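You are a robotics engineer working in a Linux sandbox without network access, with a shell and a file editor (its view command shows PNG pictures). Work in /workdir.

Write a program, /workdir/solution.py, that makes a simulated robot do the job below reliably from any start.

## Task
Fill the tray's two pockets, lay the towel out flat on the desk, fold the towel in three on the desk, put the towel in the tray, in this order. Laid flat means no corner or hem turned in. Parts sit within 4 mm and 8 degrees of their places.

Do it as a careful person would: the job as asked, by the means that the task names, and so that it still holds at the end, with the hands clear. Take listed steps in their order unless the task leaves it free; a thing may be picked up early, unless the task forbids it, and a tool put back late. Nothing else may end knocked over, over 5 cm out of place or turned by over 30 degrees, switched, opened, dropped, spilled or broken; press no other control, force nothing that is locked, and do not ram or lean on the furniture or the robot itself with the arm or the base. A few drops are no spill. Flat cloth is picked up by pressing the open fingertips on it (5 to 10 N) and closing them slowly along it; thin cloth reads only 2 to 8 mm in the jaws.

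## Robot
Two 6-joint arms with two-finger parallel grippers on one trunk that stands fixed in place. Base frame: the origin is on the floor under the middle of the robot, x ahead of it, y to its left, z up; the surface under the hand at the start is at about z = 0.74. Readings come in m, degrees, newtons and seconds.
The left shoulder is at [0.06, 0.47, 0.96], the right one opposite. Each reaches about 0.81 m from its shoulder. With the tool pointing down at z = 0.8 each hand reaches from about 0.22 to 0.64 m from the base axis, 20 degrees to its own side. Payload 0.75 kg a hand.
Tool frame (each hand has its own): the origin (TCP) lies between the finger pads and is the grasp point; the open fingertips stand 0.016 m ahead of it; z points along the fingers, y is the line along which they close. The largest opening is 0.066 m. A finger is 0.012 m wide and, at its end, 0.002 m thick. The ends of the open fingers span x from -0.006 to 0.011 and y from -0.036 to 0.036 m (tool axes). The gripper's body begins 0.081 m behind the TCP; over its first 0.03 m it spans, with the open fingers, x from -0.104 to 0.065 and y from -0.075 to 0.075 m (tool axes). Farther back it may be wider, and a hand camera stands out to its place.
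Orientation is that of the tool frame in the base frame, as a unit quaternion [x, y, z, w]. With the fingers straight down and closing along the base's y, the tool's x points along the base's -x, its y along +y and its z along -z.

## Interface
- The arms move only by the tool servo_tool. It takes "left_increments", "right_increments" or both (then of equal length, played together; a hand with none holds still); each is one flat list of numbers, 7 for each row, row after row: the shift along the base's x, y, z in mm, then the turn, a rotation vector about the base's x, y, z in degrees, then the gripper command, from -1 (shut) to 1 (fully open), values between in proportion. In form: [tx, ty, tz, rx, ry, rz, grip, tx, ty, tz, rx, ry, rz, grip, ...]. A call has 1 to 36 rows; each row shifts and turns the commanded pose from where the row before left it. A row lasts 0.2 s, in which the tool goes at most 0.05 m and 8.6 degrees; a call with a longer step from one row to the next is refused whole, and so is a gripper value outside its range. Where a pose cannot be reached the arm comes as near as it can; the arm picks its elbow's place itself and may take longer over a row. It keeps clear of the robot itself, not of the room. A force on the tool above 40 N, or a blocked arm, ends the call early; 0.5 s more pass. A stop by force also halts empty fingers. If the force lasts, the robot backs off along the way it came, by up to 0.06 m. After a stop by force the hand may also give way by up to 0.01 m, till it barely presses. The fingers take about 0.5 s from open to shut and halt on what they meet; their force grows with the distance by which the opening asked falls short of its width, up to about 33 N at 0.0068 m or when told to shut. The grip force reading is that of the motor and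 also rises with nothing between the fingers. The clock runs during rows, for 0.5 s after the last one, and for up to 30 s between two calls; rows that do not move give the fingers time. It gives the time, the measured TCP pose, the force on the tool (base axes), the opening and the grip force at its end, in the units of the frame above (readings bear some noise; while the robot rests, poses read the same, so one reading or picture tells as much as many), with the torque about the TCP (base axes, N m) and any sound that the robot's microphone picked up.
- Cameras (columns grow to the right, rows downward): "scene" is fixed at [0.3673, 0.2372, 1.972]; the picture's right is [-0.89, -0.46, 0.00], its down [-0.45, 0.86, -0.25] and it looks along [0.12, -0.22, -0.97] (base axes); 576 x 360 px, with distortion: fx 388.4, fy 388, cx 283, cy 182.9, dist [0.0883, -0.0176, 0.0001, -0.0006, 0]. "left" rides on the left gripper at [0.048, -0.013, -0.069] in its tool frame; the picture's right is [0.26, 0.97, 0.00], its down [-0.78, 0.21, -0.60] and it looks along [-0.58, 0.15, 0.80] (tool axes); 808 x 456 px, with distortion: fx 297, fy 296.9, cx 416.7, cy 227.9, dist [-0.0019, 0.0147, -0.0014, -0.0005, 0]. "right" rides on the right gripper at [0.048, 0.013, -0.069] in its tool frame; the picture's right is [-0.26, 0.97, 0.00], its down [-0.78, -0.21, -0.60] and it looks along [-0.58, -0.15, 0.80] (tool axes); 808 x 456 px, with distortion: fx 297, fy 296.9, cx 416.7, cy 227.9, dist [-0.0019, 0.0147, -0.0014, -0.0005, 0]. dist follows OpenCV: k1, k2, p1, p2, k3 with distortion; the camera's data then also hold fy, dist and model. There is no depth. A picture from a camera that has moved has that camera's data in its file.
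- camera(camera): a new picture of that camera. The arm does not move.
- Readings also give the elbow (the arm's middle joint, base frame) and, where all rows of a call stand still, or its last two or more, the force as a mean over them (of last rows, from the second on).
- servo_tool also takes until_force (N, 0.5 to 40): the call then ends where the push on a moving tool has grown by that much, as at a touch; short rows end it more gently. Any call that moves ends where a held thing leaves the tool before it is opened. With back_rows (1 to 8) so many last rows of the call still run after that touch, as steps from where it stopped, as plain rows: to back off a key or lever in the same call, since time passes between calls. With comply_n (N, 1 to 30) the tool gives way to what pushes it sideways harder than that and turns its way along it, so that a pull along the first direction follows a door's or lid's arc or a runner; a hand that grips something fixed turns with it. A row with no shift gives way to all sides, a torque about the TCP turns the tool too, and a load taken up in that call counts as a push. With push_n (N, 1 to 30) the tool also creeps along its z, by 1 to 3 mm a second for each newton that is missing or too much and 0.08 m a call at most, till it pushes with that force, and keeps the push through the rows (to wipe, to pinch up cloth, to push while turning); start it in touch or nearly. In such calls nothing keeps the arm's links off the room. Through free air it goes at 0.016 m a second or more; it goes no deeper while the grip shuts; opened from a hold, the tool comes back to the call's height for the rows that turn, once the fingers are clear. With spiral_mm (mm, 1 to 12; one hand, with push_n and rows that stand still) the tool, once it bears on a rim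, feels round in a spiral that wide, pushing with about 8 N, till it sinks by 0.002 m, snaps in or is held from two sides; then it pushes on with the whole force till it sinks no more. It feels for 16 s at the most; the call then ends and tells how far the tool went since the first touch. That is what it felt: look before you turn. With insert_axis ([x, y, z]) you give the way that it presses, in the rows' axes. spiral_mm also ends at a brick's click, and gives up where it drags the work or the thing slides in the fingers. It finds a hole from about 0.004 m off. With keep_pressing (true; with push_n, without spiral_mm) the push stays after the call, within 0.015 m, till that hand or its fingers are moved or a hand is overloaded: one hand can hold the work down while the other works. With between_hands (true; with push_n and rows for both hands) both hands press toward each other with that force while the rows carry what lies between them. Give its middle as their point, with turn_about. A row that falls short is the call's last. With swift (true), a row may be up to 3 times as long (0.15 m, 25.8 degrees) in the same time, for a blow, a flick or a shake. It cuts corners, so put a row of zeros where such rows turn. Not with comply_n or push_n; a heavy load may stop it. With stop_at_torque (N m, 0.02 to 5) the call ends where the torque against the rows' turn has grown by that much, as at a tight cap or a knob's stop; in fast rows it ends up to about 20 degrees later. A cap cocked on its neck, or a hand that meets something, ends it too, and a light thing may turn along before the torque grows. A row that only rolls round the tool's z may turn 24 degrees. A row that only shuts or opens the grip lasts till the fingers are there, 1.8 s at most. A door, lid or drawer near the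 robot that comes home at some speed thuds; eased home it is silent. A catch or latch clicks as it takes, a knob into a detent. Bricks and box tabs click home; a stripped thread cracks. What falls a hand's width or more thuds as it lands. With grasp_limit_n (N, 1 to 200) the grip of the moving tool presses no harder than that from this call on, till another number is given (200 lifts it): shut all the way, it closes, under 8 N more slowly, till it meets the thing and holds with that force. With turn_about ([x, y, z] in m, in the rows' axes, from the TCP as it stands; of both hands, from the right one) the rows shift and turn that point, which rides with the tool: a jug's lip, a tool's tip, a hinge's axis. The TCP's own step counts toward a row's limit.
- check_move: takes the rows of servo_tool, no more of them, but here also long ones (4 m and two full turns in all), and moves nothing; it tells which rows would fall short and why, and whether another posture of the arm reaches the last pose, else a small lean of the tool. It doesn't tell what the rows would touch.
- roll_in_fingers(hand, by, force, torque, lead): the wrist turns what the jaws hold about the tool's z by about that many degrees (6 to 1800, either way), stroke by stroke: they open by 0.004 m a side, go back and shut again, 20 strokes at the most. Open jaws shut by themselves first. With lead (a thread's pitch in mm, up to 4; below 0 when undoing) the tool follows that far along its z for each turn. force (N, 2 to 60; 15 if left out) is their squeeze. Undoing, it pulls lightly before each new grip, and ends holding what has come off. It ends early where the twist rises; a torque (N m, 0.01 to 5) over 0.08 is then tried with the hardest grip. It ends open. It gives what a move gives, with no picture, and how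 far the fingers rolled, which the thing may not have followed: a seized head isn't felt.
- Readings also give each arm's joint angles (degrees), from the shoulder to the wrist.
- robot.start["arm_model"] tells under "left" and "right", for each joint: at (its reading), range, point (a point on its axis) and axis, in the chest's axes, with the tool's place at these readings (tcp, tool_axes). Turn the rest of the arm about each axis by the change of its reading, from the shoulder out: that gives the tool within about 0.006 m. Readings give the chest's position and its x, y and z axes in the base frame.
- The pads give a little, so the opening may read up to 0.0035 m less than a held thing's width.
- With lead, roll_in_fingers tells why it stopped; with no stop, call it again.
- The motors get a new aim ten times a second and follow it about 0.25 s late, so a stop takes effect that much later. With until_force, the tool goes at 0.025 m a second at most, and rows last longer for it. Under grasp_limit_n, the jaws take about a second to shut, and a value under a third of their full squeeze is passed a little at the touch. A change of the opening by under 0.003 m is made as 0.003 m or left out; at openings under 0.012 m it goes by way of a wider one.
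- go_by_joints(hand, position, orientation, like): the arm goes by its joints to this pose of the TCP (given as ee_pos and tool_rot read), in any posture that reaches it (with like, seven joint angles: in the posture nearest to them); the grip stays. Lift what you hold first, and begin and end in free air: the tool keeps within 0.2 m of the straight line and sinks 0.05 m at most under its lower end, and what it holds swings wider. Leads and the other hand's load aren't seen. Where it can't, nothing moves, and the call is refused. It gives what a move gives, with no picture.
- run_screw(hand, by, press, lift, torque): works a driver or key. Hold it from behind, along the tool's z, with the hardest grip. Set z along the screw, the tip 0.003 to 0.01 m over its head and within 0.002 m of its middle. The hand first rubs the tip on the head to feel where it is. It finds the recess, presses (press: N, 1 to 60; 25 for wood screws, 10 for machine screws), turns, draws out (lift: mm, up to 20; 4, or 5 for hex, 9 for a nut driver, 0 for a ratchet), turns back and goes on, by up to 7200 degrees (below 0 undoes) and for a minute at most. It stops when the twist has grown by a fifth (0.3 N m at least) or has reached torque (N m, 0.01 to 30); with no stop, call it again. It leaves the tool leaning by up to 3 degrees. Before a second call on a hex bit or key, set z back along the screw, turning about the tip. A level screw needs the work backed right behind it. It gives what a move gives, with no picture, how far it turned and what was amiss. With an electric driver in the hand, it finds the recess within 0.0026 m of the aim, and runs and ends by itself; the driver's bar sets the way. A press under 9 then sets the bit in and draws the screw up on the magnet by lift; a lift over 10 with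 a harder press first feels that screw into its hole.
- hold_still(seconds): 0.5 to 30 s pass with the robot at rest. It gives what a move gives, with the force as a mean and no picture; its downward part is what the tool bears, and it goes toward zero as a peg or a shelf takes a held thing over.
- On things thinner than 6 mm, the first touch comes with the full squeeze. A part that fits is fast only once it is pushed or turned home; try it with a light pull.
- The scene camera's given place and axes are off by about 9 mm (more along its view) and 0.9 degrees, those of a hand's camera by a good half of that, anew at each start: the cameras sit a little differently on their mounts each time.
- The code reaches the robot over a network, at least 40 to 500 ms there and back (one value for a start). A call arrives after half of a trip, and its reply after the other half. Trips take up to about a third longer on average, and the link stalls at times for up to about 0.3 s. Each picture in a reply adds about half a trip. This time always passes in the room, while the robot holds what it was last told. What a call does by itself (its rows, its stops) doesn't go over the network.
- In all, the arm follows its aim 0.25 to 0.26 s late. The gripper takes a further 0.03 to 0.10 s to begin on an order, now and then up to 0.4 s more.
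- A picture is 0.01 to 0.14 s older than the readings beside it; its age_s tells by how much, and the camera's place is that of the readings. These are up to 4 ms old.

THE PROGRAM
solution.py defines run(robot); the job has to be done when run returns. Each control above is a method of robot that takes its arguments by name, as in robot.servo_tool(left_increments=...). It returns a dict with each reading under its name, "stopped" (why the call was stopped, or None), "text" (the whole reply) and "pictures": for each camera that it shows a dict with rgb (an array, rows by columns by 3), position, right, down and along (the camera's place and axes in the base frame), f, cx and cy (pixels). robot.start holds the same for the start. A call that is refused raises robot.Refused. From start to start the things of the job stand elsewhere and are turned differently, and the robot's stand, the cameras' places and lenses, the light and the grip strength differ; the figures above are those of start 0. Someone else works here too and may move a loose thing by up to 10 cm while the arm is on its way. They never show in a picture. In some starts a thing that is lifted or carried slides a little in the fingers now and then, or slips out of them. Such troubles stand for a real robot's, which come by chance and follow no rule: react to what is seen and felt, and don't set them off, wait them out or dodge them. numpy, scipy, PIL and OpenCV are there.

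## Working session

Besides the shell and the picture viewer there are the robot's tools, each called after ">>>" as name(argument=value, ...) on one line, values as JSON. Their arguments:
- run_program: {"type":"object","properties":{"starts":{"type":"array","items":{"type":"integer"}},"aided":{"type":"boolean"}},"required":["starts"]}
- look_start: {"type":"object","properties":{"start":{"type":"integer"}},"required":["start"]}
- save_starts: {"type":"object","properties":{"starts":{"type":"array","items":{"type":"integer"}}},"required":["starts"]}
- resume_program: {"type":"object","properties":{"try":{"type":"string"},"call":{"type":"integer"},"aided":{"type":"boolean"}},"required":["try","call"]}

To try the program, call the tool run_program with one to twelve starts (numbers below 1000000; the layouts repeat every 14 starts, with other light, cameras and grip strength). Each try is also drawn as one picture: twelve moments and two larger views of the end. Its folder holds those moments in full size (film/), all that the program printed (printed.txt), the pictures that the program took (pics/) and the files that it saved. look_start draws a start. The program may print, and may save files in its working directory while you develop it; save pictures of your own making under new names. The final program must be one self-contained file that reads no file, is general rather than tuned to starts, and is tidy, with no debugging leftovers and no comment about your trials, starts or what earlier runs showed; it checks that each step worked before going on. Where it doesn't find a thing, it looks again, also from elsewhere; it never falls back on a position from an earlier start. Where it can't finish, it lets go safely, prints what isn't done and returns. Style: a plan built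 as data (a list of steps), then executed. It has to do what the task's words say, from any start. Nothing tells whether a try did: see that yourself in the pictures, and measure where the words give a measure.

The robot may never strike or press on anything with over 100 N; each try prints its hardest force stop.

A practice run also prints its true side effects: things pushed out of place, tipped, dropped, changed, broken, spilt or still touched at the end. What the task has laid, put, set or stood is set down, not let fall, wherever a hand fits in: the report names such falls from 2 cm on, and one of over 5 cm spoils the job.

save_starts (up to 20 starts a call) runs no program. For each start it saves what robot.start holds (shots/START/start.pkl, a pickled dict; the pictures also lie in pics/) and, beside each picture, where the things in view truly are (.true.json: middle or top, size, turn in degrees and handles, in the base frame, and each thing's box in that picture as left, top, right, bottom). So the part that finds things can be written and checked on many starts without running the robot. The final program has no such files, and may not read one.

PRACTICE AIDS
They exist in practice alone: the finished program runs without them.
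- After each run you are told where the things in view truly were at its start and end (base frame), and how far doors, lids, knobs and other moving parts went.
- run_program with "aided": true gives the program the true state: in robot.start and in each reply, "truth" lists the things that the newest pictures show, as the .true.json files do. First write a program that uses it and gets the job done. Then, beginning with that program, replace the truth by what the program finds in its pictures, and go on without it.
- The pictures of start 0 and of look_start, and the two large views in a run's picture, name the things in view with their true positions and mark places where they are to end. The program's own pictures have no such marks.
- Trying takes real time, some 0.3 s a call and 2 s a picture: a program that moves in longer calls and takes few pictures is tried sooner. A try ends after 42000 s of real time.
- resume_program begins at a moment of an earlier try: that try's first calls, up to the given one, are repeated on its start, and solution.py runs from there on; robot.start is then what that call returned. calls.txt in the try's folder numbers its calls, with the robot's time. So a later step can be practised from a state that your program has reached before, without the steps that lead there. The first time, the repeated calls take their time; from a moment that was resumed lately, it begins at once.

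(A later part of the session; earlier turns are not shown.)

View /workdir/dev/v1.png

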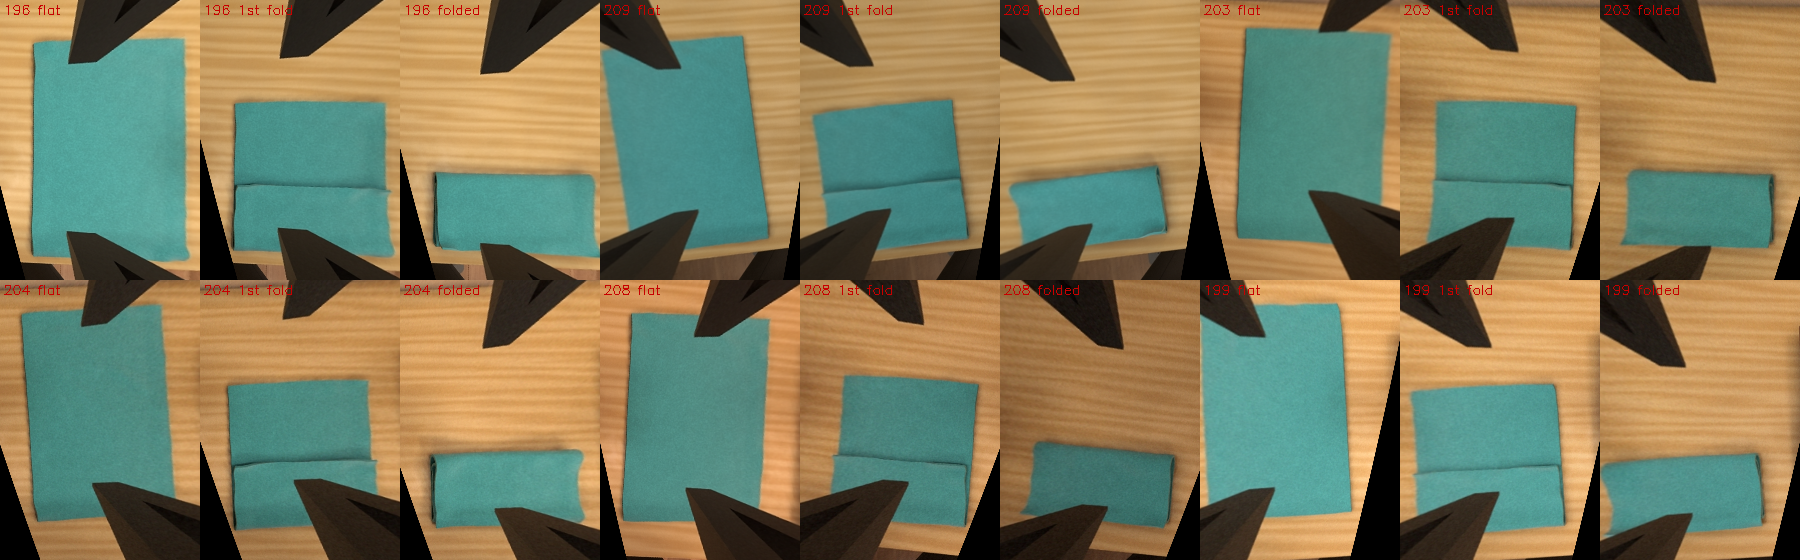

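View /workdir/dev/v2.png

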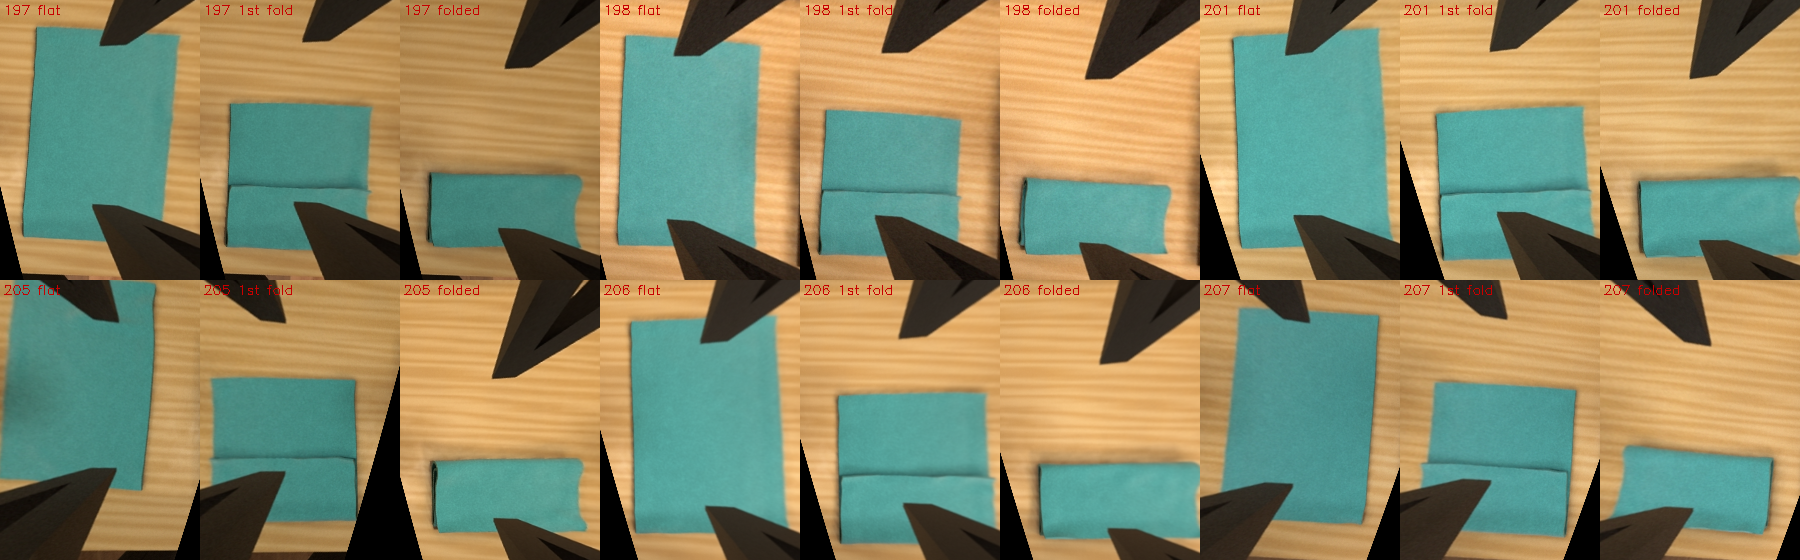

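View /workdir/dev/v3.png

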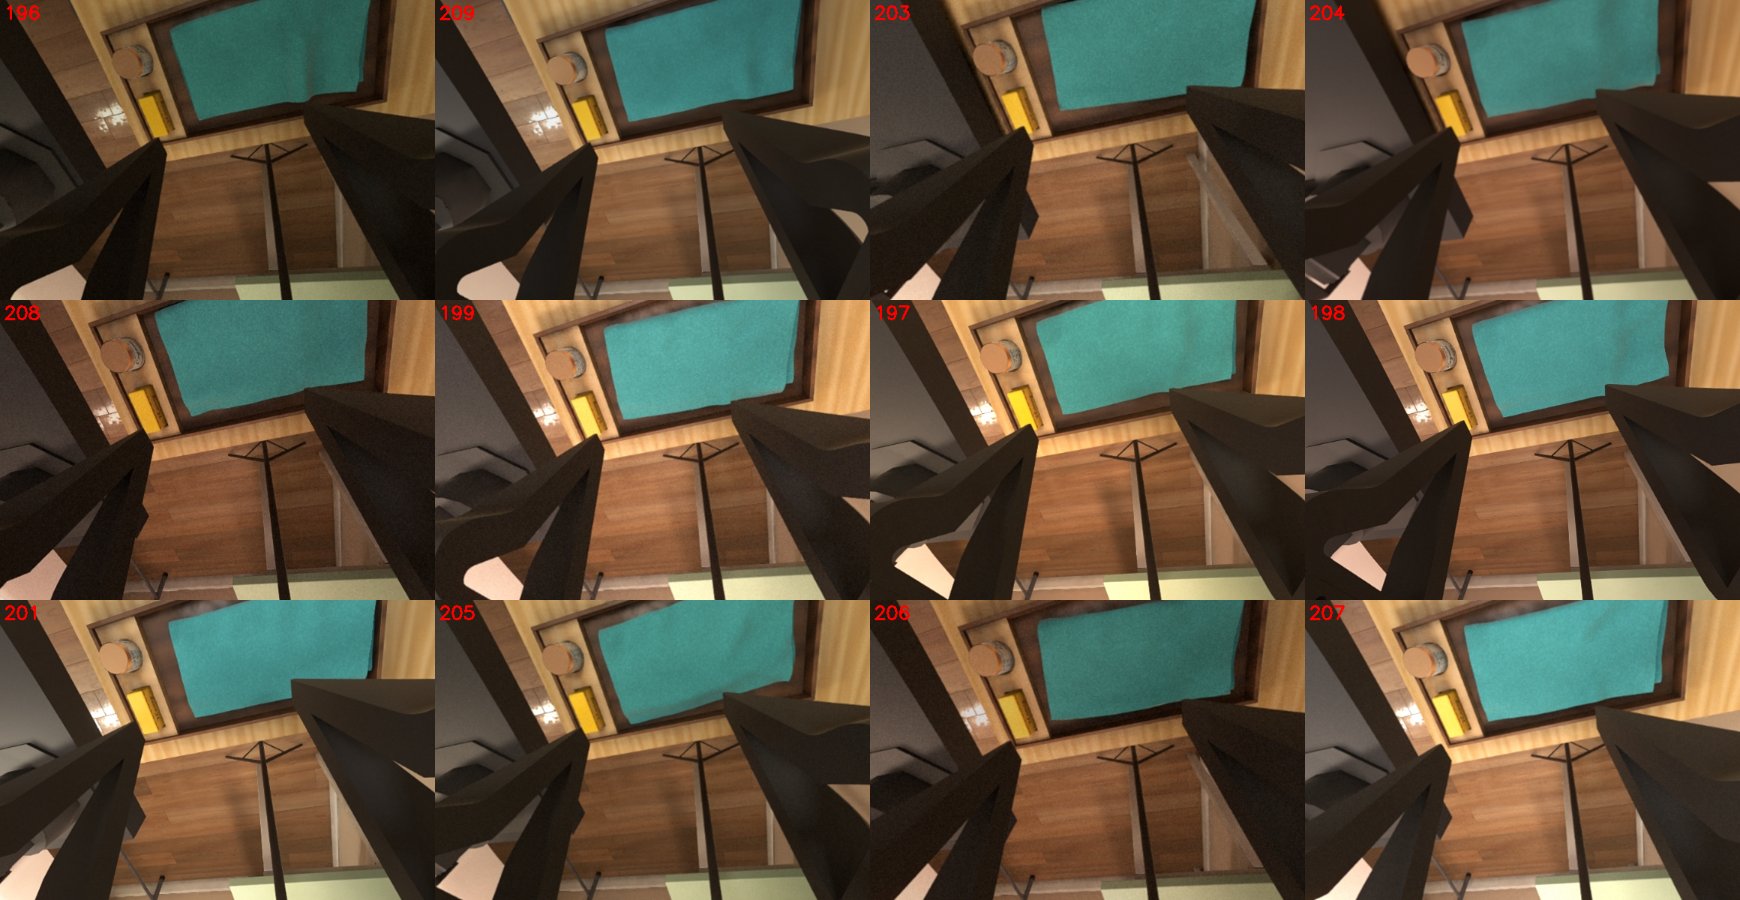

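```bash
cd /workdir && for r in 020 021 022 023 024 025 034; do n=$(ls -d runs/${r}_start* 2>/dev/null | wc -l); echo "== $r ($n)"; cat runs/${r}_start*/printed.txt 2>/dev/null | grep "^Could not\|^Not done" | sort | uniq -c | sort -rn | head -8; done; wc -l dev/src/*.py
```

```text
== 020 (12)
== 021 (12)
== 022 (12)
     13 Could not take a corner of the towel: the towel hangs too short for that.
      4 Could not lay the towel flat: the towel does not lie flat.
      3 Could not lay the towel flat: the towel offers no hold where one is needed.
      2 Could not take a neighbouring corner: the towel offers no hold where one is needed.
      2 Could not see that the towel is folded in three: the folds are askew.
      2 Could not lay the towel into the tray: the towel does not lie neatly within the tray.
== 023 (12)
      7 Could not lay the towel flat: the towel does not lie flat.
      5 Could not lay the towel flat: the towel offers no hold where one is needed.
      5 Could not bring the jar to the right hand: the jar is out of the right hand's reach.
      4 Could not take a corner of the towel: the towel hangs too short for that.
      1 Not done: take a corner of the towel; take the opposite corner; take a neighbouring corner; spread the towel; lay the towel flat; fold the near third over; fold the far third over; see that the towel is folded in three; lay the towel into the tray
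      1 Not done: bring the jar to the right hand; set the jar into its pocket; bring the soap to the right hand; set the soap into its pocket; take a corner of the towel; take the opposite corner; take a neighbouring corner; spread the towel; lay the towel flat; fold the near third over; fold the far third over; see that the towel is folded in three; lay the towel into the tray
      1 Could not see that the towel is folded in three: the folds are askew.
      1 Could not lay the towel into the tray: the towel does not lie neatly within the tray.
== 024 (1)
== 025 (1)
== 034 (12)
     14 Could not take a corner of the towel: the towel hangs too short for that.
      2 Could not see that the towel is folded in three: the folds are askew.
      2 Could not lay the towel into the tray: the towel does not lie neatly within the tray.
      2 Could not lay the towel flat: the towel offers no hold where one is needed.
      2 Could not lay the towel flat: the towel does not lie flat.
   193 dev/src/a_geometry.py
   364 dev/src/b_model.py
   249 dev/src/c_parts_sight.py
   118 dev/src/c_towel_sight.py
   271 dev/src/d_rig.py
   387 dev/src/e_parts.py
   547 dev/src/g_towel.py
    72 dev/src/z_plan.py
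  2201 total
```

```bash
cd /workdir && cat dev/src/g_towel.py
```

```text
# ---------------------------------------------------------------- pinching cloth

DEEPEST_Z, HELD_LOW_Z = DESK_Z - 0.0035, DESK_Z + 0.029
TIP_DEPTH, HEM_DEPTH, HEM_MARGIN = 0.025, 0.035, 0.019
NEAREST_HEM = 0.258
LEAST_CLOTH = 0.0025
FIRM_PRESS = 13.0
ARM_GIVE = 0.0019  # metres for each newton, with the hand a metre from the shoulder


@dataclass
class Pinch:
    """The open jaws press down in a pose and shut while the hand slides, so that one finger can stay in place."""
    pose: np.ndarray
    opening: float
    slide: np.ndarray
    skew: float


def pinch_at(arm, point, yaw, leeway, z=DESK_Z + CLOTH - 0.001, least=0, opening=OPEN, slide=(0.0, 0.0), roll=0.0):
    """The pinch that shuts on a point with the least lean and the least skew from a yaw; None if out of reach."""
    bearing = bearing_of(arm.hand, point)
    choices = [(abs(skew) / 2 + abs(lean), skew, lean) for skew in range(-leeway, leeway + 1, 5) for lean in range(-32, 33, 2)
               if abs(wrap(yaw - skew - bearing)) < 158 and (lean >= least or not least)]
    for _, skew, lean in sorted(choices):
        taken = bearing + wrap(yaw - skew - bearing)
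        pose = leaning((*(point - slide), z), taken, lean, roll * np.sign(np.dot(slide, toward(taken + 90))))
        pose[:3] -= axes_of(pose) @ FINGERTIP
        if arm.reaches(moved(pose, z=-0.0025), opening) and arm.reaches(moved(pose, *slide, 0.035), 0):
            return Pinch(pose, opening, vec(*slide), skew)
    return None


def tip_pinch(arm, corner, deeper=0.0):
    """Gathers a tip from both sides, with the cloth running ahead of the hand; a narrow tip farther in."""
    depth = TIP_DEPTH + deeper + 0.02 * (corner.angle < 45)
    return pinch_at(arm, corner.point + depth * corner.inward, heading(corner.inward), 45)


def hem_pinch(arm, corner, partner, deeper):
    """Gathers the hem that runs from a corner to its partner: the inner finger stays, the outer one sweeps it in."""
    along = corner.side_toward(partner)
    inward = across(along) * np.sign(across(along) @ corner.inward)
    point = corner.point + HEM_MARGIN * along + (HEM_DEPTH + deeper) * inward
    least = 12 if norm(partner - corner.point) > 0.24 else 22
    pinches = (pinch_at(arm, point, heading(along), 30, least=least, opening=0.05, slide=0.024 * inward, roll=roll)
               for roll in (5, 1))
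    return next(filter(None, pinches), None)


def too_near(outline):
    """By how much the near hem lies too close to the robot for a pinch of the usual depth."""
    return max(NEAREST_HEM - min(corner.point[0] for corner in outline.box()[NEAR].values()), 0.0)


def end_pinches(rig, end):
    """A choice of pinches for both hands, at the two corners of an end that is about as wide as the towel."""
    def choose(outline, _deeper):
        corners = outline.box()[end]
        if not 0.19 < norm(corners['left'].point - corners['right'].point) < TOWEL_WIDTH + 0.03:
            return dict.fromkeys(HANDS)
        deeper = too_near(outline) * (end == NEAR)
        return {hand: hem_pinch(arm, corners[hand], corners[OTHER[hand]].point, deeper) for hand, arm in rig.arms.items()}
    return choose


def overview(rig, z=DESK_Z + CLOTH / 2):
    """Looks down on the towel from both sides, and again from elsewhere until its whole rim has been seen."""
    places = [rig.towel.centre] if rig.towel.found else []
    for place in places + [vec(0.45, 0.0), vec(0.5, 0.3), vec(0.3, 0.0), vec(0.45, -0.3)]:
        x, y = np.clip(place, (0.3, -0.3), (0.45, 0.3))
        rig.travel({hand: arm.reaching(leaning((x, SIDE[hand] * max(SIDE[hand] * y + 0.2, 0.08), 1.05), FACING[hand], 8))
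                    for hand, arm in rig.arms.items()}, OPEN)
        rig.towel = Outline(rig.model, [rig.look(name) for name in (*HANDS, 'scene')], z)
        if rig.towel.found and rig.towel.guesswork < 0.012:
            break
    if not rig.towel.found:
        raise Trouble('the towel is not to be seen')
    return rig.towel


def release(rig, sweeps):
    """Opens the jaws a little and sweeps the gathered cloth out flat, each hand in its own direction."""
    ways = {}
    for hand, direction in sweeps.items():
        pose = rig.arms[hand].pose
        ways[hand] = [Leg(jaw=0.03, rows=2), Leg(moved(pose, *(0.03 * direction), 0.003), rows=3),
                      Leg(moved(pose, *(0.04 * direction), 0.06), rows=2)]
    rig.go(ways)


def press(rig, pinches):
    """Sets the open fingertips lightly on the cloth, and lowers them step by step until they press firmly."""
    rig.bear({hand: [Leg(moved(pinch.pose, z=0.04), pinch.opening), Leg(moved(pinch.pose, z=0.01), rows=2),
                     Leg(pinch.pose, rows=3), Leg()] for hand, pinch in pinches.items()})
    if any(norm(rig.arms[hand].tool[0][:2] - pinch.pose[:2]) > 0.02 for hand, pinch in pinches.items()):
        raise Trouble('a hand does not get to the towel')
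    for _ in range(7):
        depths = {}
        for hand in pinches:
            pose, force = rig.arms[hand].pose, rig.arms[hand].force[2]
            wanted = (FIRM_PRESS - force) * ARM_GIVE * norm(pose[:2] - SHOULDER[hand][:2]) ** 2
            depths[hand] = min(wanted, pose[2] + axes_of(pose)[2] @ FINGERTIP - DEEPEST_Z)
        if max(depths.values()) < 0.0008:
            break
        rig.bear({hand: Leg(moved(rig.arms[hand].pose, z=-depth), rows=2) for hand, depth in depths.items() if depth > 0})


def shut_on_cloth(rig, pinches):
    """Shuts the pressed jaws slowly and lifts them a little; unless all hold a fold, puts it down again."""
    shut = {hand: moved(rig.arms[hand].pose, *pinch.slide) for hand, pinch in pinches.items()}
    rig.skews.update({hand: pinch.skew for hand, pinch in pinches.items()})
    try:
        rig.go({hand: [Leg(pose, 0.0, rows=7), Leg(rows=2), Leg(moved(pose, z=0.045), rows=3)] for hand, pose in shut.items()})
        if all(rig.arms[hand].width > LEAST_CLOTH for hand in pinches):
            return True
    except Halt:
        pass
    rig.go({hand: Leg(moved(pose, z=0.016), rows=2) for hand, pose in shut.items()})
    release(rig, {hand: -unit(pinch.slide) for hand, pinch in pinches.items()})
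    return False


def grasp(rig, choose, look, outline=None):
    """Takes the cloth by the pinches that choose finds on an outline, once a close look has borne them out."""
    deeper = 0.0
    for _ in range(4):
        outline = outline or look(rig)
        first = choose(outline, deeper) if outline.found else {None: None}
        if None in first.values():
            raise Trouble('the towel offers no hold where one is needed')
        rig.travel({hand: rig.arms[hand].reaching(moved(pinch.pose, *(-0.035 * toward(pinch.pose[3])), 0.078))
                    for hand, pinch in first.items()}, OPEN)
        closer = Outline(rig.model, outline.views + [rig.look(hand) for hand in first], outline.z)
        pinches, outline = choose(closer, deeper) if closer.found else {None: None}, None
        if None in pinches.values() or any(norm(pinches[hand].pose[:2] - first[hand].pose[:2]) > 0.03 for hand in first):
            continue
        press(rig, pinches)
        if shut_on_cloth(rig, pinches):
            rig.towel, rig.let_go_at = closer, None
            return pinches
        deeper += 0.01
    raise Trouble('the fingers get no hold of the towel')


def draw(rig, lines, step=0.045, rest=0):
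    """Draws held cloth along one line of poses for each hand, then rests for some rows."""
    ways = {hand: [rig.arms[hand].pose] for hand in lines}
    for goals in zip(*lines.values()):
        goals = {hand: rig.arms[hand].reaching(goal) for hand, goal in zip(lines, goals)}
        count = int(np.ceil(max(norm(goals[hand][:3] - way[-1][:3]) for hand, way in ways.items()) / step + 1e-6))
        for hand, way in ways.items():
            way += [rig.arms[hand].reaching(pose) for pose in np.linspace(way[-1], goals[hand], count + 1)[1:]]
    rig.go({hand: way[1:] + [Leg(rows=rest)] * bool(rest) for hand, way in ways.items()}, step=step + 0.001)


def facing(hand, point, tilt=(0.0, 0.0), twist=0.0):
    """The pose of a hand that faces the other one, but for a twist; it leans in, so that their bodies keep apart."""
    return leaning(point, FACING[hand], 15) + vec(0, 0, 0, twist, *tilt)


def abreast(way, span, twists=(0.0, 0.0)):
    """The lines of both hands for a way of the point between them, given by x, z and the fingers' tilt toward x."""
    return {hand: [facing(hand, (x, SIDE[hand] * span / 2, z), (tilt, 0), twist) for x, z, tilt in way]
            for hand, twist in zip(HANDS, twists)}


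def span_of(rig):
    return norm(rig.arms['left'].tool[0] - rig.arms['right'].tool[0])


# ---------------------------------------------------------------- opening the towel

TRAIL_ENDS = {'left': vec(0.68, 0.24), 'right': vec(0.45, 0.1)}
# Along the trail: the share of its way, and how much of the hanging towel has come down on the desk by then.
TRAIL = ((0.0, -0.04), (0.52, 0.06), (0.86, 0.235), (1.0, 0.5))
CORNER_HANG, FULL_HANG = 0.395, 0.455
SLACK_DIAGONAL, SLACK_WIDTH = 0.385, 0.225
# Where the towel is laid for the flap on either side to come within the opposite hand's reach.
DIAGONAL_Y = {'left': -0.055, 'right': 0.095}
WATCHING = {'left': leaning((0.33, 0.14, 1.05), -90, 25), 'right': leaning((0.3, -0.42, 0.92), 92, 70)}
SHEET = Grid((0.04, -0.17), (0.54, 0.17), 0.002)


def hanging_x(rig):
    """How near to the robot the towel can hang and still be over the desk."""
    return max(rig.model.desk[0, 0] + 0.03, 0.25)


def trail_line(rig, hand):
    return vec(hanging_x(rig) + 0.02, -0.11), TRAIL_ENDS[hand]


def holding(rig, hand, point, course):
    """The pose in which the held cloth runs from the fingers along a course, as far as the wrist can turn."""
    bearing = bearing_of(hand, point)
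    return leaning(point, bearing + np.clip(wrap(course - bearing) - rig.skews[hand], -150, 150))


def silhouette(rig, hand):
    """What hangs from a hand, as the other one's camera sees it: rows run downward and columns along x."""
    view = rig.look(OTHER[hand])
    points = rig.arms[hand].tool[0] + vec(0, 0.015, 0) + SHEET.xy @ np.array([(0, 0, -1.0), (1.0, 0, 0)])
    return largest_patch(sample(towel_evidence(view) * (1 - view.hidden), view.camera.project(points)) > 0.5)


def hoist(rig, hand):
    """Lifts the towel until it hangs free from one hand, which turns on the way while the arm is still bent."""
    top, end = trail_line(rig, hand)
    if rig.arms[hand].pose[2] < 1.1:
        draw(rig, {hand: [holding(rig, hand, (0.38, 0.17 * SIDE[hand], 1.1), heading(top - end))]})
    way = ((*(top + vec(0.03, 0.1 * SIDE[hand])), 1.28), (*top, 1.28))
    draw(rig, {hand: [holding(rig, hand, point, heading(top - end)) for point in way]}, rest=5)


def trail(rig, hand, stages):
    """Lands the hanging towel on a slant, back upward, so that its lowest corner is dragged out behind."""
    top, end = trail_line(rig, hand)
    landing = [(*(top + share * (end - top)), DESK_Z + max(rig.hang - landed, 0.05)) for share, landed in stages]
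    draw(rig, {hand: [holding(rig, hand, point, heading(top - end)) for point in landing]})


def drop(rig, hands):
    """Lets go of cloth that is held just above the desk."""
    poses = {hand: rig.arms[hand].pose for hand in hands}
    rig.go({hand: [Leg(jaw=0.045, rows=2), moved(pose, *(-0.002 * pose[4:]), 0.07)] for hand, pose in poses.items()})


def put_down(rig, hand):
    pose = rig.arms[hand].pose
    draw(rig, {hand: [moved(pose, z=min(DESK_Z + 0.05 - pose[2], 0))]})
    drop(rig, [hand])
    rig.let_go_at = pose[:2]


def lay_aside(rig, hand):
    rig.park([OTHER[hand]])
    hoist(rig, hand)
    trail(rig, hand, TRAIL)
    put_down(rig, hand)


def take_body(rig, hand, outline, aim):
    """Takes the towel well within its rim, as near to a point as the hand gets."""
    depth = ndimage.distance_transform_edt(outline.mask) * MAP.cell
    core = MAP.xy[depth >= min(0.03, depth.max())]
    strain = np.maximum(norm(core - SHOULDER[hand][:2]) - 0.62, 0) + np.maximum(NEAREST_HEM - core[:, 0], 0)
    core = core[np.argsort(norm(core - aim) + 20 * strain)]
    for number, point in enumerate(core[:1200:400]):
        pinch = pinch_at(rig.arms[hand], point, bearing_of(hand, point) + 30 * number, 45, DESK_Z + 0.02, opening=0.05)
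        if pinch is not None:
            rig.travel({hand: rig.arms[hand].reaching(moved(pinch.pose, z=0.13))}, OPEN)
            press(rig, {hand: pinch})
            if shut_on_cloth(rig, {hand: pinch}):
                return
    raise Trouble('the fingers get no hold of the towel')


def fetch(rig, outline):
    """The right hand brings the towel from its own side of the desk to the middle."""
    rig.park(['left'])
    take_body(rig, 'right', outline, outline.centre)
    pose = rig.arms['right'].pose
    draw(rig, {'right': [moved(pose, z=1.2 - pose[2])]})
    rig.hang = TOWEL_WIDTH
    lay_aside(rig, 'right')
    rig.let_go_at = None


def take_corner(rig):
    """The left hand takes the tip that stands out most; only from a true corner does the towel hang at full length.

    A towel that hangs shorter is trailed, which drags a true corner out for the next try. Now and
    then the hand takes the towel just anywhere, which shakes out folds that keep the corners hidden.
    """
    def pinch_of(corner, deeper=0.0):
        return next(filter(None, (tip_pinch(rig.arms['left'], corner, deeper + more) for more in (0, 0.012, 0.024))), None)

    def choose(outline, deeper):
        corner = outline.corner(norm(outline.rim - origin) - (norm(outline.rim - tip.point) > 0.04))
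        return {'left': pinch_of(corner, deeper)}

    def look(rig):
        overview(rig)
        rig.travel({'right': WATCHING['right']}, OPEN)
        return rig.towel

    rig.searches['corner'] += 1
    outline = look(rig)
    is_far = outline.centre[1] < 0 and norm(outline.rim - SHOULDER['left'][:2]).min() > 0.6
    if is_far or rig.model.over_tray(outline.centre, 0.03):
        fetch(rig, outline)
        outline = look(rig)
    origin = outline.centre if rig.let_go_at is None else rig.let_go_at
    tip = next(filter(pinch_of, outline.tips(norm(outline.rim - origin), 0.04)[:3]), None)
    if tip is None or rig.searches['corner'] % 4 == 0:
        take_body(rig, 'left', outline, rig.model.random.choice(outline.rim))
    else:
        grasp(rig, choose, look, outline)
    hoist(rig, 'left')
    rig.hang = min(SHEET.xs[silhouette(rig, 'left').any(1)].max(initial=TOWEL_WIDTH), FULL_HANG)
    if rig.hang < CORNER_HANG:
        raise Trouble('the towel hangs too short for that')
    rig.searches['corner'] = 0


def peek(hand, point):
    """A way to look at one spot with a free hand while the other holds the towel."""
    def look(rig):
        back = point - 0.06 * toward(bearing_of(hand, point))
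        rig.travel({hand: rig.arms[hand].reaching(outward(hand, (*back, 0.98), -8))}, OPEN)
        return Outline(rig.model, [rig.look(hand), rig.look('scene')])
    return look


def take_tail(rig):
    """The right hand takes the corner that trails farthest behind the left one."""
    def choose(outline, deeper):
        return {'right': tip_pinch(rig.arms['right'], outline.corner(outline.rim @ behind), deeper)}

    top, end = trail_line(rig, 'left')
    behind = unit(top - end)
    trail(rig, 'left', TRAIL[:-1])
    grasp(rig, choose, peek('right', top - 0.16 * behind))


def lay_diagonal(rig, span, y, lifts):
    """Lifts the towel by two opposite corners and lays it down about y, so that the other two point at the robot."""
    def lines(*way):
        return {hand: [holding(rig, hand, (x, y + SIDE[hand] * span / 2, z), FACING[hand]) for x, z in way] for hand in HANDS}

    x = hanging_x(rig) - 0.005
    draw(rig, {hand: [moved(rig.arms[hand].pose, z=lifts[hand]), *line] for hand, line in lines((x, 1.15)).items()}, rest=5)
    draw(rig, lines((x, 1.02), (x + 0.06, 0.96), (x + 0.19, 0.84), (0.565, 0.815)))


def take_neighbour(rig):
    """Lays the towel down folded along its diagonal; one hand then changes to the upper flap, which opens it like a book."""
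    def choose(outline, deeper):
        tips = [tip for tip in outline.tips(outline.rim @ toward(165 * SIDE[holder]), 0.02)
                if tip.point[0] < held[0] - 0.08 and tip.inward[0] > 0 and norm(tip.point - held[:2]) < 0.27]
        nearest = min(tips, key=lambda tip: norm(tip.point - held[:2]), default=None)
        return {taker: nearest and tip_pinch(rig.arms[taker], nearest, deeper)}

    span = min(span_of(rig) + 0.04, SLACK_DIAGONAL)
    lay_diagonal(rig, span, DIAGONAL_Y['left'], {'left': 0.15, 'right': 0.27})
    holder = Outline(rig.model, [rig.look('scene')]).upper_flap(DIAGONAL_Y['left'])
    if holder == 'right':
        lay_diagonal(rig, span, DIAGONAL_Y['right'], dict.fromkeys(HANDS, 0.1))
    taker, held = OTHER[holder], rig.arms[holder].pose
    rig.go({holder: rig.arms[holder].reaching(vec(*held[:4], 0, -25 * SIDE[holder]))})
    drop(rig, [taker])
    grasp(rig, choose, peek(taker, held[:2] - vec(0.2, 0.1 * SIDE[holder])))


def stretch(rig):
    """Draws the hands apart until the hem between them is nearly straight, or until it holds them back."""
    for _ in range(7):
        asked = rig.arms['left'].pose[1] - rig.arms['right'].pose[1]
        if asked > SLACK_WIDTH - 0.002 or asked - span_of(rig) > 0.011:
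            break
        more = min(0.014, SLACK_WIDTH - asked) / 2
        rig.go({hand: Leg(moved(arm.pose, y=SIDE[hand] * more), rows=2) for hand, arm in rig.arms.items()}, touching=True)
    return min(asked, span_of(rig))


def lay_away(rig, span, twists=(0.0, 0.0)):
    """Hangs the towel by the held hem and lays it down from near to far, so that its free corners come to lie near."""
    x = hanging_x(rig)
    lines = abreast([(0.38, 1.19, 5), (x, 1.19, 0)], span, twists)
    draw(rig, {hand: [moved(rig.arms[hand].pose, z=0.15), *line] for hand, line in lines.items()}, rest=4)
    way = [(x + 0.02, 1.16, 0), (x + 0.14, 1.1, 5), (x + 0.25, 0.98, 5), (x + 0.35, 0.86, 10), (0.66, 0.79, 10)]
    draw(rig, abreast(way, stretch(rig), twists))
    drop(rig, HANDS)


def lay_toward(rig, span, x):
    """Hangs the towel by the held hem, lays it down from far to near until the hands are at x, and sweeps the hem out."""
    draw(rig, abreast([(rig.arms['left'].pose[0], 0.95, 0), (0.55, 1.16, 0), (0.697, 1.14, 0)], span), rest=4)
    draw(rig, abreast([(0.645, 1.11, 0), (x + 0.205, 1.0, 0), (x + 0.065, 0.84, -10), (x, HELD_LOW_Z + 0.001, -20)], span))
    release(rig, {hand: vec(-1, 0.25 * SIDE[hand]) for hand in HANDS})


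def spread(rig):
    """Lays the towel out by two neighbouring tips, twisted half ahead, so that its sides curl neither under nor over."""
    lay_away(rig, min(span_of(rig), SLACK_WIDTH), [45 * SIDE[hand] - rig.skews[hand] for hand in HANDS])


def lies_ready(rig, outline):
    """Whether the towel lies flat on the desk, square before the robot and within reach."""
    left, right = (corner.point for corner in outline.box()[NEAR].values())
    x, y = (left + right) / 2
    return (outline.is_flat and too_near(outline) < 0.016 and np.all(rig.model.on_desk([left, right], -0.006))
            and x < 0.35 and abs(y) < 0.04 and abs(left[0] - right[0]) < 0.03)


def flatten(rig):
    """Takes the near corners and lays the towel down afresh, end for end unless they are clean, until it lies ready."""
    for number in range(9):
        outline = overview(rig)
        if lies_ready(rig, outline):
            return
        if outline.area < 0.5 * TOWEL_LENGTH * TOWEL_WIDTH or number == 8:
            break
        grasp(rig, end_pinches(rig, NEAR), overview, outline)
        left, right = rig.towel.box()[NEAR].values()
        lengths, widths, _ = rig.towel.measures()
        if left.is_clean and right.is_clean and widths[1] > TOWEL_WIDTH - 0.016 and max(lengths) > 0.315 and number % 4 != 3:
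            lay_toward(rig, span_of(rig) - 0.002, max(rig.model.desk[0, 0] + 0.07, 0.325) + too_near(rig.towel))
        else:
            lay_away(rig, span_of(rig) - 0.002)
    raise Trouble('the towel does not lie flat')


# ---------------------------------------------------------------- folding the towel

HALF_FOLDED = 0.292
FOLDED = HALF_FOLDED / 2 + 0.004
STACK_Z = DESK_Z + 2 * CLOTH
FOLD_TILT = -10


def fold_over(rig, landings, direction, depth, reach, layers, angles):
    """Swings a hem that is held at a given depth along an arc of a given reach, and lays its corners on their landings."""
    lines = {}
    for hand, landing in landings.items():
        end = landing - depth * direction + HEM_MARGIN * unit(landings[OTHER[hand]] - landing)
        lines[hand] = [facing(hand, (*(end - reach * (1 + toward(angle)[0]) * direction),
                                     HELD_LOW_Z + layers * CLOTH * angle / 180 + 0.8 * reach * toward(angle)[1]),
                              FOLD_TILT * direction) for angle in angles]
    draw(rig, lines, step=0.03)
    release(rig, dict.fromkeys(HANDS, direction))


def fold_near_third(rig):
    """Lifts the near end, pulls the far end within reach, and lays the near third over the middle."""
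    grasp(rig, end_pinches(rig, NEAR), overview, rig.towel)
    span, aim = span_of(rig) - 0.002, max(rig.model.desk[0, 0] + HALF_FOLDED + 0.025, 0.555)
    draw(rig, abreast([(0.29, 0.85, 0), (aim - 0.31, 0.93, 0)], span), step=0.03, rest=2)
    pulled = Outline(rig.model, [rig.look('scene')])
    far = pulled.rim[(pulled.rim[:, 0] > 0.45) & (np.abs(pulled.rim[:, 1]) < 0.1)]
    far_x = np.median(far[:, 0]) if len(far) else 0.0
    if abs(far_x - aim) > 0.04:
        far_x = aim
    flap, depth = TOWEL_LENGTH - HALF_FOLDED, HEM_DEPTH + too_near(rig.towel)
    landings = {hand: vec(far_x - HALF_FOLDED + flap, SIDE[hand] * (span / 2 + HEM_MARGIN)) for hand in HANDS}
    fold_over(rig, landings, vec(1, 0), depth, flap - depth + 0.005, 1, (80, 110, 140, 165, 180))
    if not overview(rig).is_oblong(HALF_FOLDED + vec(-0.018, 0.022), TOWEL_WIDTH + vec(-0.015, 0.02), 0.016):
        raise Trouble('the first fold is askew')


def fold_far_third(rig):
    """Lays the far third over the other two."""
    grasp(rig, end_pinches(rig, FAR), overview, rig.towel)
    box = rig.towel.box()
    length = np.mean([box[NEAR][hand].point - box[FAR][hand].point for hand in HANDS], 0)
    direction = unit(length)
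    landings = {hand: box[FAR][hand].point + ((box[NEAR][hand].point - box[FAR][hand].point) @ direction - 0.006) * direction
                for hand in HANDS}
    fold_over(rig, landings, direction, HEM_DEPTH, norm(length) / 2 - HEM_DEPTH - 0.003, 2, (35, 60, 90, 120, 150, 180))


def is_folded(outline, slack=0.0):
    sizes = (FOLDED + vec(-0.027, 0.022 + slack), TOWEL_WIDTH + vec(-0.018 - slack, 0.025 + slack))
    return outline.found and any(outline.is_oblong(*order, 0.02 + slack) for order in (sizes, sizes[::-1]))


def view_of_stack(rig):
    """Looks down on the folded towel; in the tray, whose walls hide it from the sides, only from right above."""
    if not (rig.towel.found and rig.model.over_tray(rig.towel.centre)):
        overview(rig, STACK_Z)
    if rig.model.over_tray(rig.towel.centre):
        look_into_tray(rig)
    return rig.towel


def check_folds(rig):
    if not is_folded(view_of_stack(rig)):
        raise Trouble('the folds are askew')


# ---------------------------------------------------------------- stowing the towel

END_DEPTH = 0.047
SHOWING = leaning((0.33, -0.15, 1.09), 0)
# The hand's way into the tray: x in the tray's frame, z, the fingers' tilt, and how much of the towel still hangs.
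STOWING_WAY = ((-0.102, 1.09, 0, 1.0), (-0.102, 1.02, 0, 1.0), (-0.052, 0.985, 0, 0.85), (0.033, 0.89, 0, 0.45),
               (0.08, 0.815, 10, 0.1), (0.106, 0.784, 12, 0.0))


def view_of_tray(rig, place=(0.0, 0.0), lean=-10):
    """Looks down into the tray, having found it anew if it is not where it was."""
    for _ in range(2):
        above = leaning((*rig.model.from_tray(place), 1.05), rig.model.tray[2] - 90, lean)
        rig.travel({'right': rig.arms['right'].reaching(above)}, OPEN)
        view = rig.look('right')
        if refit_tray(rig, view):
            return view
        survey(rig)
    raise Trouble('the tray is not to be seen')


def look_into_tray(rig):
    rig.towel = Outline(rig.model, [view_of_tray(rig), view_of_tray(rig, (0.09, 0.04), -20)], TRAY_FLOOR_Z + 3 * CLOTH)


def hanging_offsets(rig):
    """How far along x the middle of the hanging towel's upper and lower end lie from the right hand."""
    rig.travel({'left': WATCHING['left']}, OPEN)
    towel = silhouette(rig, 'right')
    rows = np.flatnonzero(towel.sum(1) * SHEET.cell > 0.55 * FOLDED)[:-8]
    if not 0.1 < len(rows) * SHEET.cell < TOWEL_WIDTH + 0.02:
        raise Trouble('the towel does not hang folded from the hand')
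    middles = towel[rows] @ SHEET.ys / towel[rows].sum(1)
    return np.polyval(np.polyfit(SHEET.xs[rows], middles, 1), (0.0, TOWEL_WIDTH - 0.03))


def stow(rig):
    """Takes the folded towel by one end and lays it into the tray from near to far."""
    def choose(outline, _deeper):
        end, inward = outline.short_end()
        return {'right': pinch_at(rig.arms['right'], end + END_DEPTH * inward, heading(inward) - 90, 0, DESK_Z + 0.009,
                                  slide=0.024 * inward, roll=6)}

    model = rig.model
    rig.travel({'left': WATCHING['left']}, OPEN)
    view_of_tray(rig)
    pinch = grasp(rig, choose, view_of_stack, rig.towel)['right']
    start, inward, rig.hang = rig.arms['right'].pose, unit(pinch.slide), TOWEL_WIDTH
    draw(rig, {'right': [moved(start, *(0.06 * inward), 0.12), moved(start, *(0.08 * inward), 0.29), SHOWING]})
    upper, lower = hanging_offsets(rig)
    yaw = model.tray[2]
    line = [vec(*model.from_tray((x, -upper - hanging * (lower - upper))), z, yaw + 90, *(tilt * toward(yaw)))
            for x, z, tilt, hanging in STOWING_WAY]
    draw(rig, {'right': line[:1]}, step=0.02, rest=6)
    draw(rig, {'right': line[1:]}, step=0.025)
    release(rig, {'right': 0.7 * toward(yaw)})
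    if not lies_in_tray(rig):
        raise Trouble('the towel does not lie neatly within the tray')


def lies_in_tray(rig):
    look_into_tray(rig)
    rim = rig.model.to_tray(rig.towel.rim)
    return is_folded(rig.towel, 0.01) and rim[:, 0].min() > BLOCK_END - 0.012 and np.all(np.abs(rim) < TRAY_HALF + 0.002)
```

```bash
cd /workdir && cat dev/src/z_plan.py; cat dev/cc.py; cat dev/ov.py; head -5 runs/034_start198/calls.txt; ls runs/034_start198 runs/034_start198/pics | head -30
```

```text
# ---------------------------------------------------------------- the plan

@dataclass
class Step:
    """A piece of the job. Its action raises Trouble unless it worked; the plan then goes back by so many steps."""
    aim: str
    action: callable
    arguments: tuple = ()
    back: int = 0
    tries: int = 6


PATIENCE = 2400.0  # seconds after which a step that fails is not tried again
PLAN = [
    Step('find desk and tray', survey, tries=3),
    Step('bring the first of jar and soap to the right hand', bring, (0,), tries=10),
    Step('fill the first pocket', insert, (0,), back=1, tries=8),
    Step('bring the second of jar and soap to the right hand', bring, (1,), tries=10),
    Step('fill the second pocket', insert, (1,), back=1, tries=8),
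    Step('take a corner of the towel', take_corner, tries=30),
    Step('take the opposite corner', take_tail, back=1, tries=8),
    Step('take a neighbouring corner', take_neighbour, back=2, tries=12),
    Step('spread the towel', spread, back=3),
    Step('lay the towel flat', flatten, back=4, tries=12),
    Step('fold the near third over', fold_near_third, back=1),
    Step('fold the far third over', fold_far_third, back=6),
    Step('see that the towel is folded in three', check_folds, back=7),
    Step('lay the towel into the tray', stow, back=1),
]


def free_hands(rig):
    """Sets down whatever the hands hold, opens them and lifts them clear."""
    shut = [hand for hand, arm in rig.arms.items() if arm.jaw == 0]
    hand = max(shut, key=lambda hand: rig.arms[hand].width, default=None)
    try:
        if hand and rig.arms[hand].width > 0.02:
            pose = rig.arms[hand].pose
            level = RIM_Z if rig.model.over_tray(pose, 0.02) else DESK_Z
            rig.go({hand: moved(pose, z=min(level + 0.04 - pose[2], 0))}, step=0.008, touching=True)
        elif hand and rig.arms[hand].width > 0.001:
            rig.go({OTHER[hand]: Leg(jaw=OPEN)})
            (lay_aside if rig.arms[hand].pose[2] > 1.0 else put_down)(rig, hand)
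    except Halt:
        pass
    for hand, arm in rig.arms.items():
        try:
            rig.go({hand: [Leg(jaw=OPEN), moved(arm.pose, z=max(TRAVEL_Z - arm.pose[2], 0))]}, step=0.02)
        except Halt:
            pass


def run(robot):
    rig = Rig(robot)
    number, failures = 0, [0] * len(PLAN)
    while number < len(PLAN):
        step = PLAN[number]
        try:
            step.action(rig, *step.arguments)
            number += 1
        except Trouble as trouble:
            print(f'Could not {step.aim}: {trouble}.')
            free_hands(rig)
            failures[number] += 1
            if failures[number] == step.tries or rig.time > PATIENCE:
                print('Not done:', '; '.join(step.aim for step in PLAN[number - step.back:]))
                return
            number -= step.back
    rig.park()
    print('Done.')
# cc.py run_start cols scale calls... : pictures of a final-build run by call number
import sys,glob,os,cv2,numpy as np
d='/workdir/runs/'+sys.argv[1]; cols=int(sys.argv[2]); sc=float(sys.argv[3]); cam=[int(l.split()[0]) for l in open(d+'/calls.txt') if l.split()[3]=='camera']
fs=sorted(glob.glob(d+'/pics/*.png'),key=lambda f:int(os.path.basename(f).split('_')[0]))[3:]; tiles=[]
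for a in sys.argv[4:]:
    lo,hi=(a.split('-')*2)[:2] if '-' in a else (a,a)
    for i,c in enumerate(cam):
        if int(lo)<=c<=int(hi):
            im=cv2.resize(cv2.imread(fs[i]),(int(808*sc),int(456*sc)),interpolation=cv2.INTER_AREA); cv2.putText(im,'#%d %s'%(c,fs[i].split('_')[-1][:-4]),(4,18),0,0.55,(0,0,255),2); tiles.append(im)
while len(tiles)%cols: tiles.append(tiles[0]*0)
cv2.imwrite('/workdir/dev/v.png',np.vstack([np.hstack(tiles[i:i+cols]) for i in range(0,len(tiles),cols)]))
# ov.py run_start [first [count]] : all overview triples of a final-build run, from above
import sys,glob,os,cv2,json,numpy as np
sys.path.insert(0,'/workdir/dev'); import mk; mk.build(); from S import *
G=Grid((0.2,-0.24),(0.8,0.24),0.004)
def top(f):
    p=json.load(open(f[:-4]+'.json')); p['rgb']=cv2.imread(f); return sample(p['rgb'],Camera.of(p).project(G.points(0.745)))[::-1,::-1].copy()
def teal(im):
    b,g,r=np.moveaxis(im.astype(float),-1,0); return ((g+b-1.7*r)/(r+g+b+40)>0.1)&(g>50)
d='/workdir/runs/'+sys.argv[1]; C=[l.split() for l in open(d+'/calls.txt')]; cam=[c for c in C if c[3]=='camera']
fs=sorted(glob.glob(d+'/pics/*.png'),key=lambda f:int(os.path.basename(f).split('_')[0]))[3:]; n=[f.split('_')[-1][:-4] for f in fs]; tiles=[]
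for i in range(25,len(fs)-2):
    if n[i:i+3]==['left','right','scene']:
        a,b=top(fs[i]),top(fs[i+1]); im=a if teal(a).sum()>teal(b).sum() else b
        cv2.putText(im,'#%s %.0fs'%(cam[i][0],float(cam[i][1])),(2,11),0,0.38,(0,0,160),1); tiles.append(im)
while len(tiles)%14: tiles.append(tiles[0]*0)
cv2.imwrite('/workdir/dev/v.png',np.vstack([np.hstack(tiles[i:i+14]) for i in range(0,len(tiles),14)]))
1 3.3 s servo_tool
2 3.4 s camera
3 7.5 s servo_tool
4 7.6 s camera
5 7.9 s camera
runs/034_start198:
calls.txt
film
film.png
pics
printed.txt
solution.py

runs/034_start198/pics:
000_left.json
000_left.png
000_right.json
000_right.png
000_scene.json
000_scene.png
002_scene.json
002_scene.png
004_left.json
004_left.png
005_right.json
005_right.png
008_left.json
008_left.png
009_right.json
009_right.png
011_left.json
011_left.png
012_right.json
012_right.png
015_left.json
```

```bash
cd /workdir && python3 dev/ov.py 034_start198 && cp dev/v.png dev/v1.png && python3 dev/ov.py 034_start203 && cp dev/v.png dev/v2.png
```

```text
(no output)
```

View /workdir/dev/v1.png

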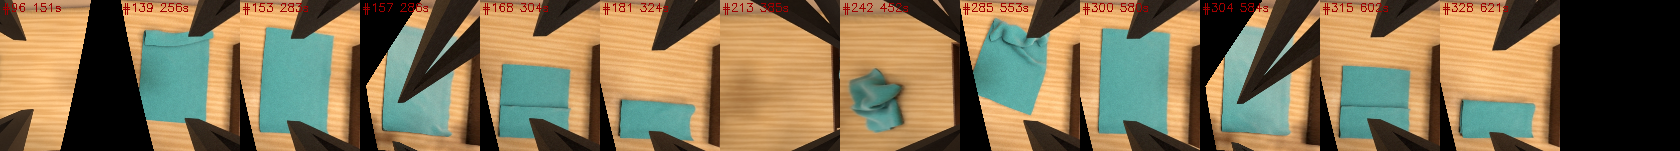

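View /workdir/dev/v2.png

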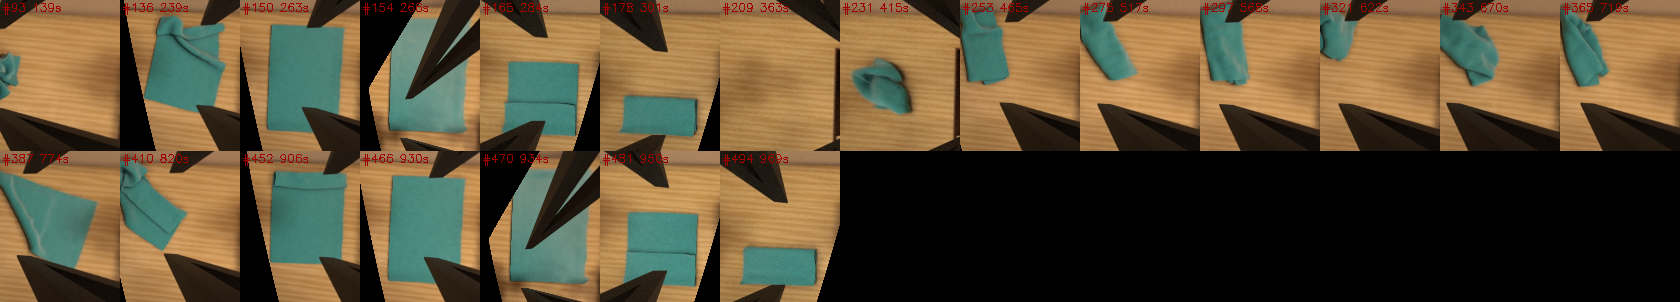

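```bash
cd /workdir && python3 dev/cc.py 034_start198 3 0.7 184-212 && cp dev/v.png dev/v1.png && python3 dev/cc.py 034_start203 3 0.7 181-208 && cp dev/v.png dev/v2.png
```

```text
(no output)
```

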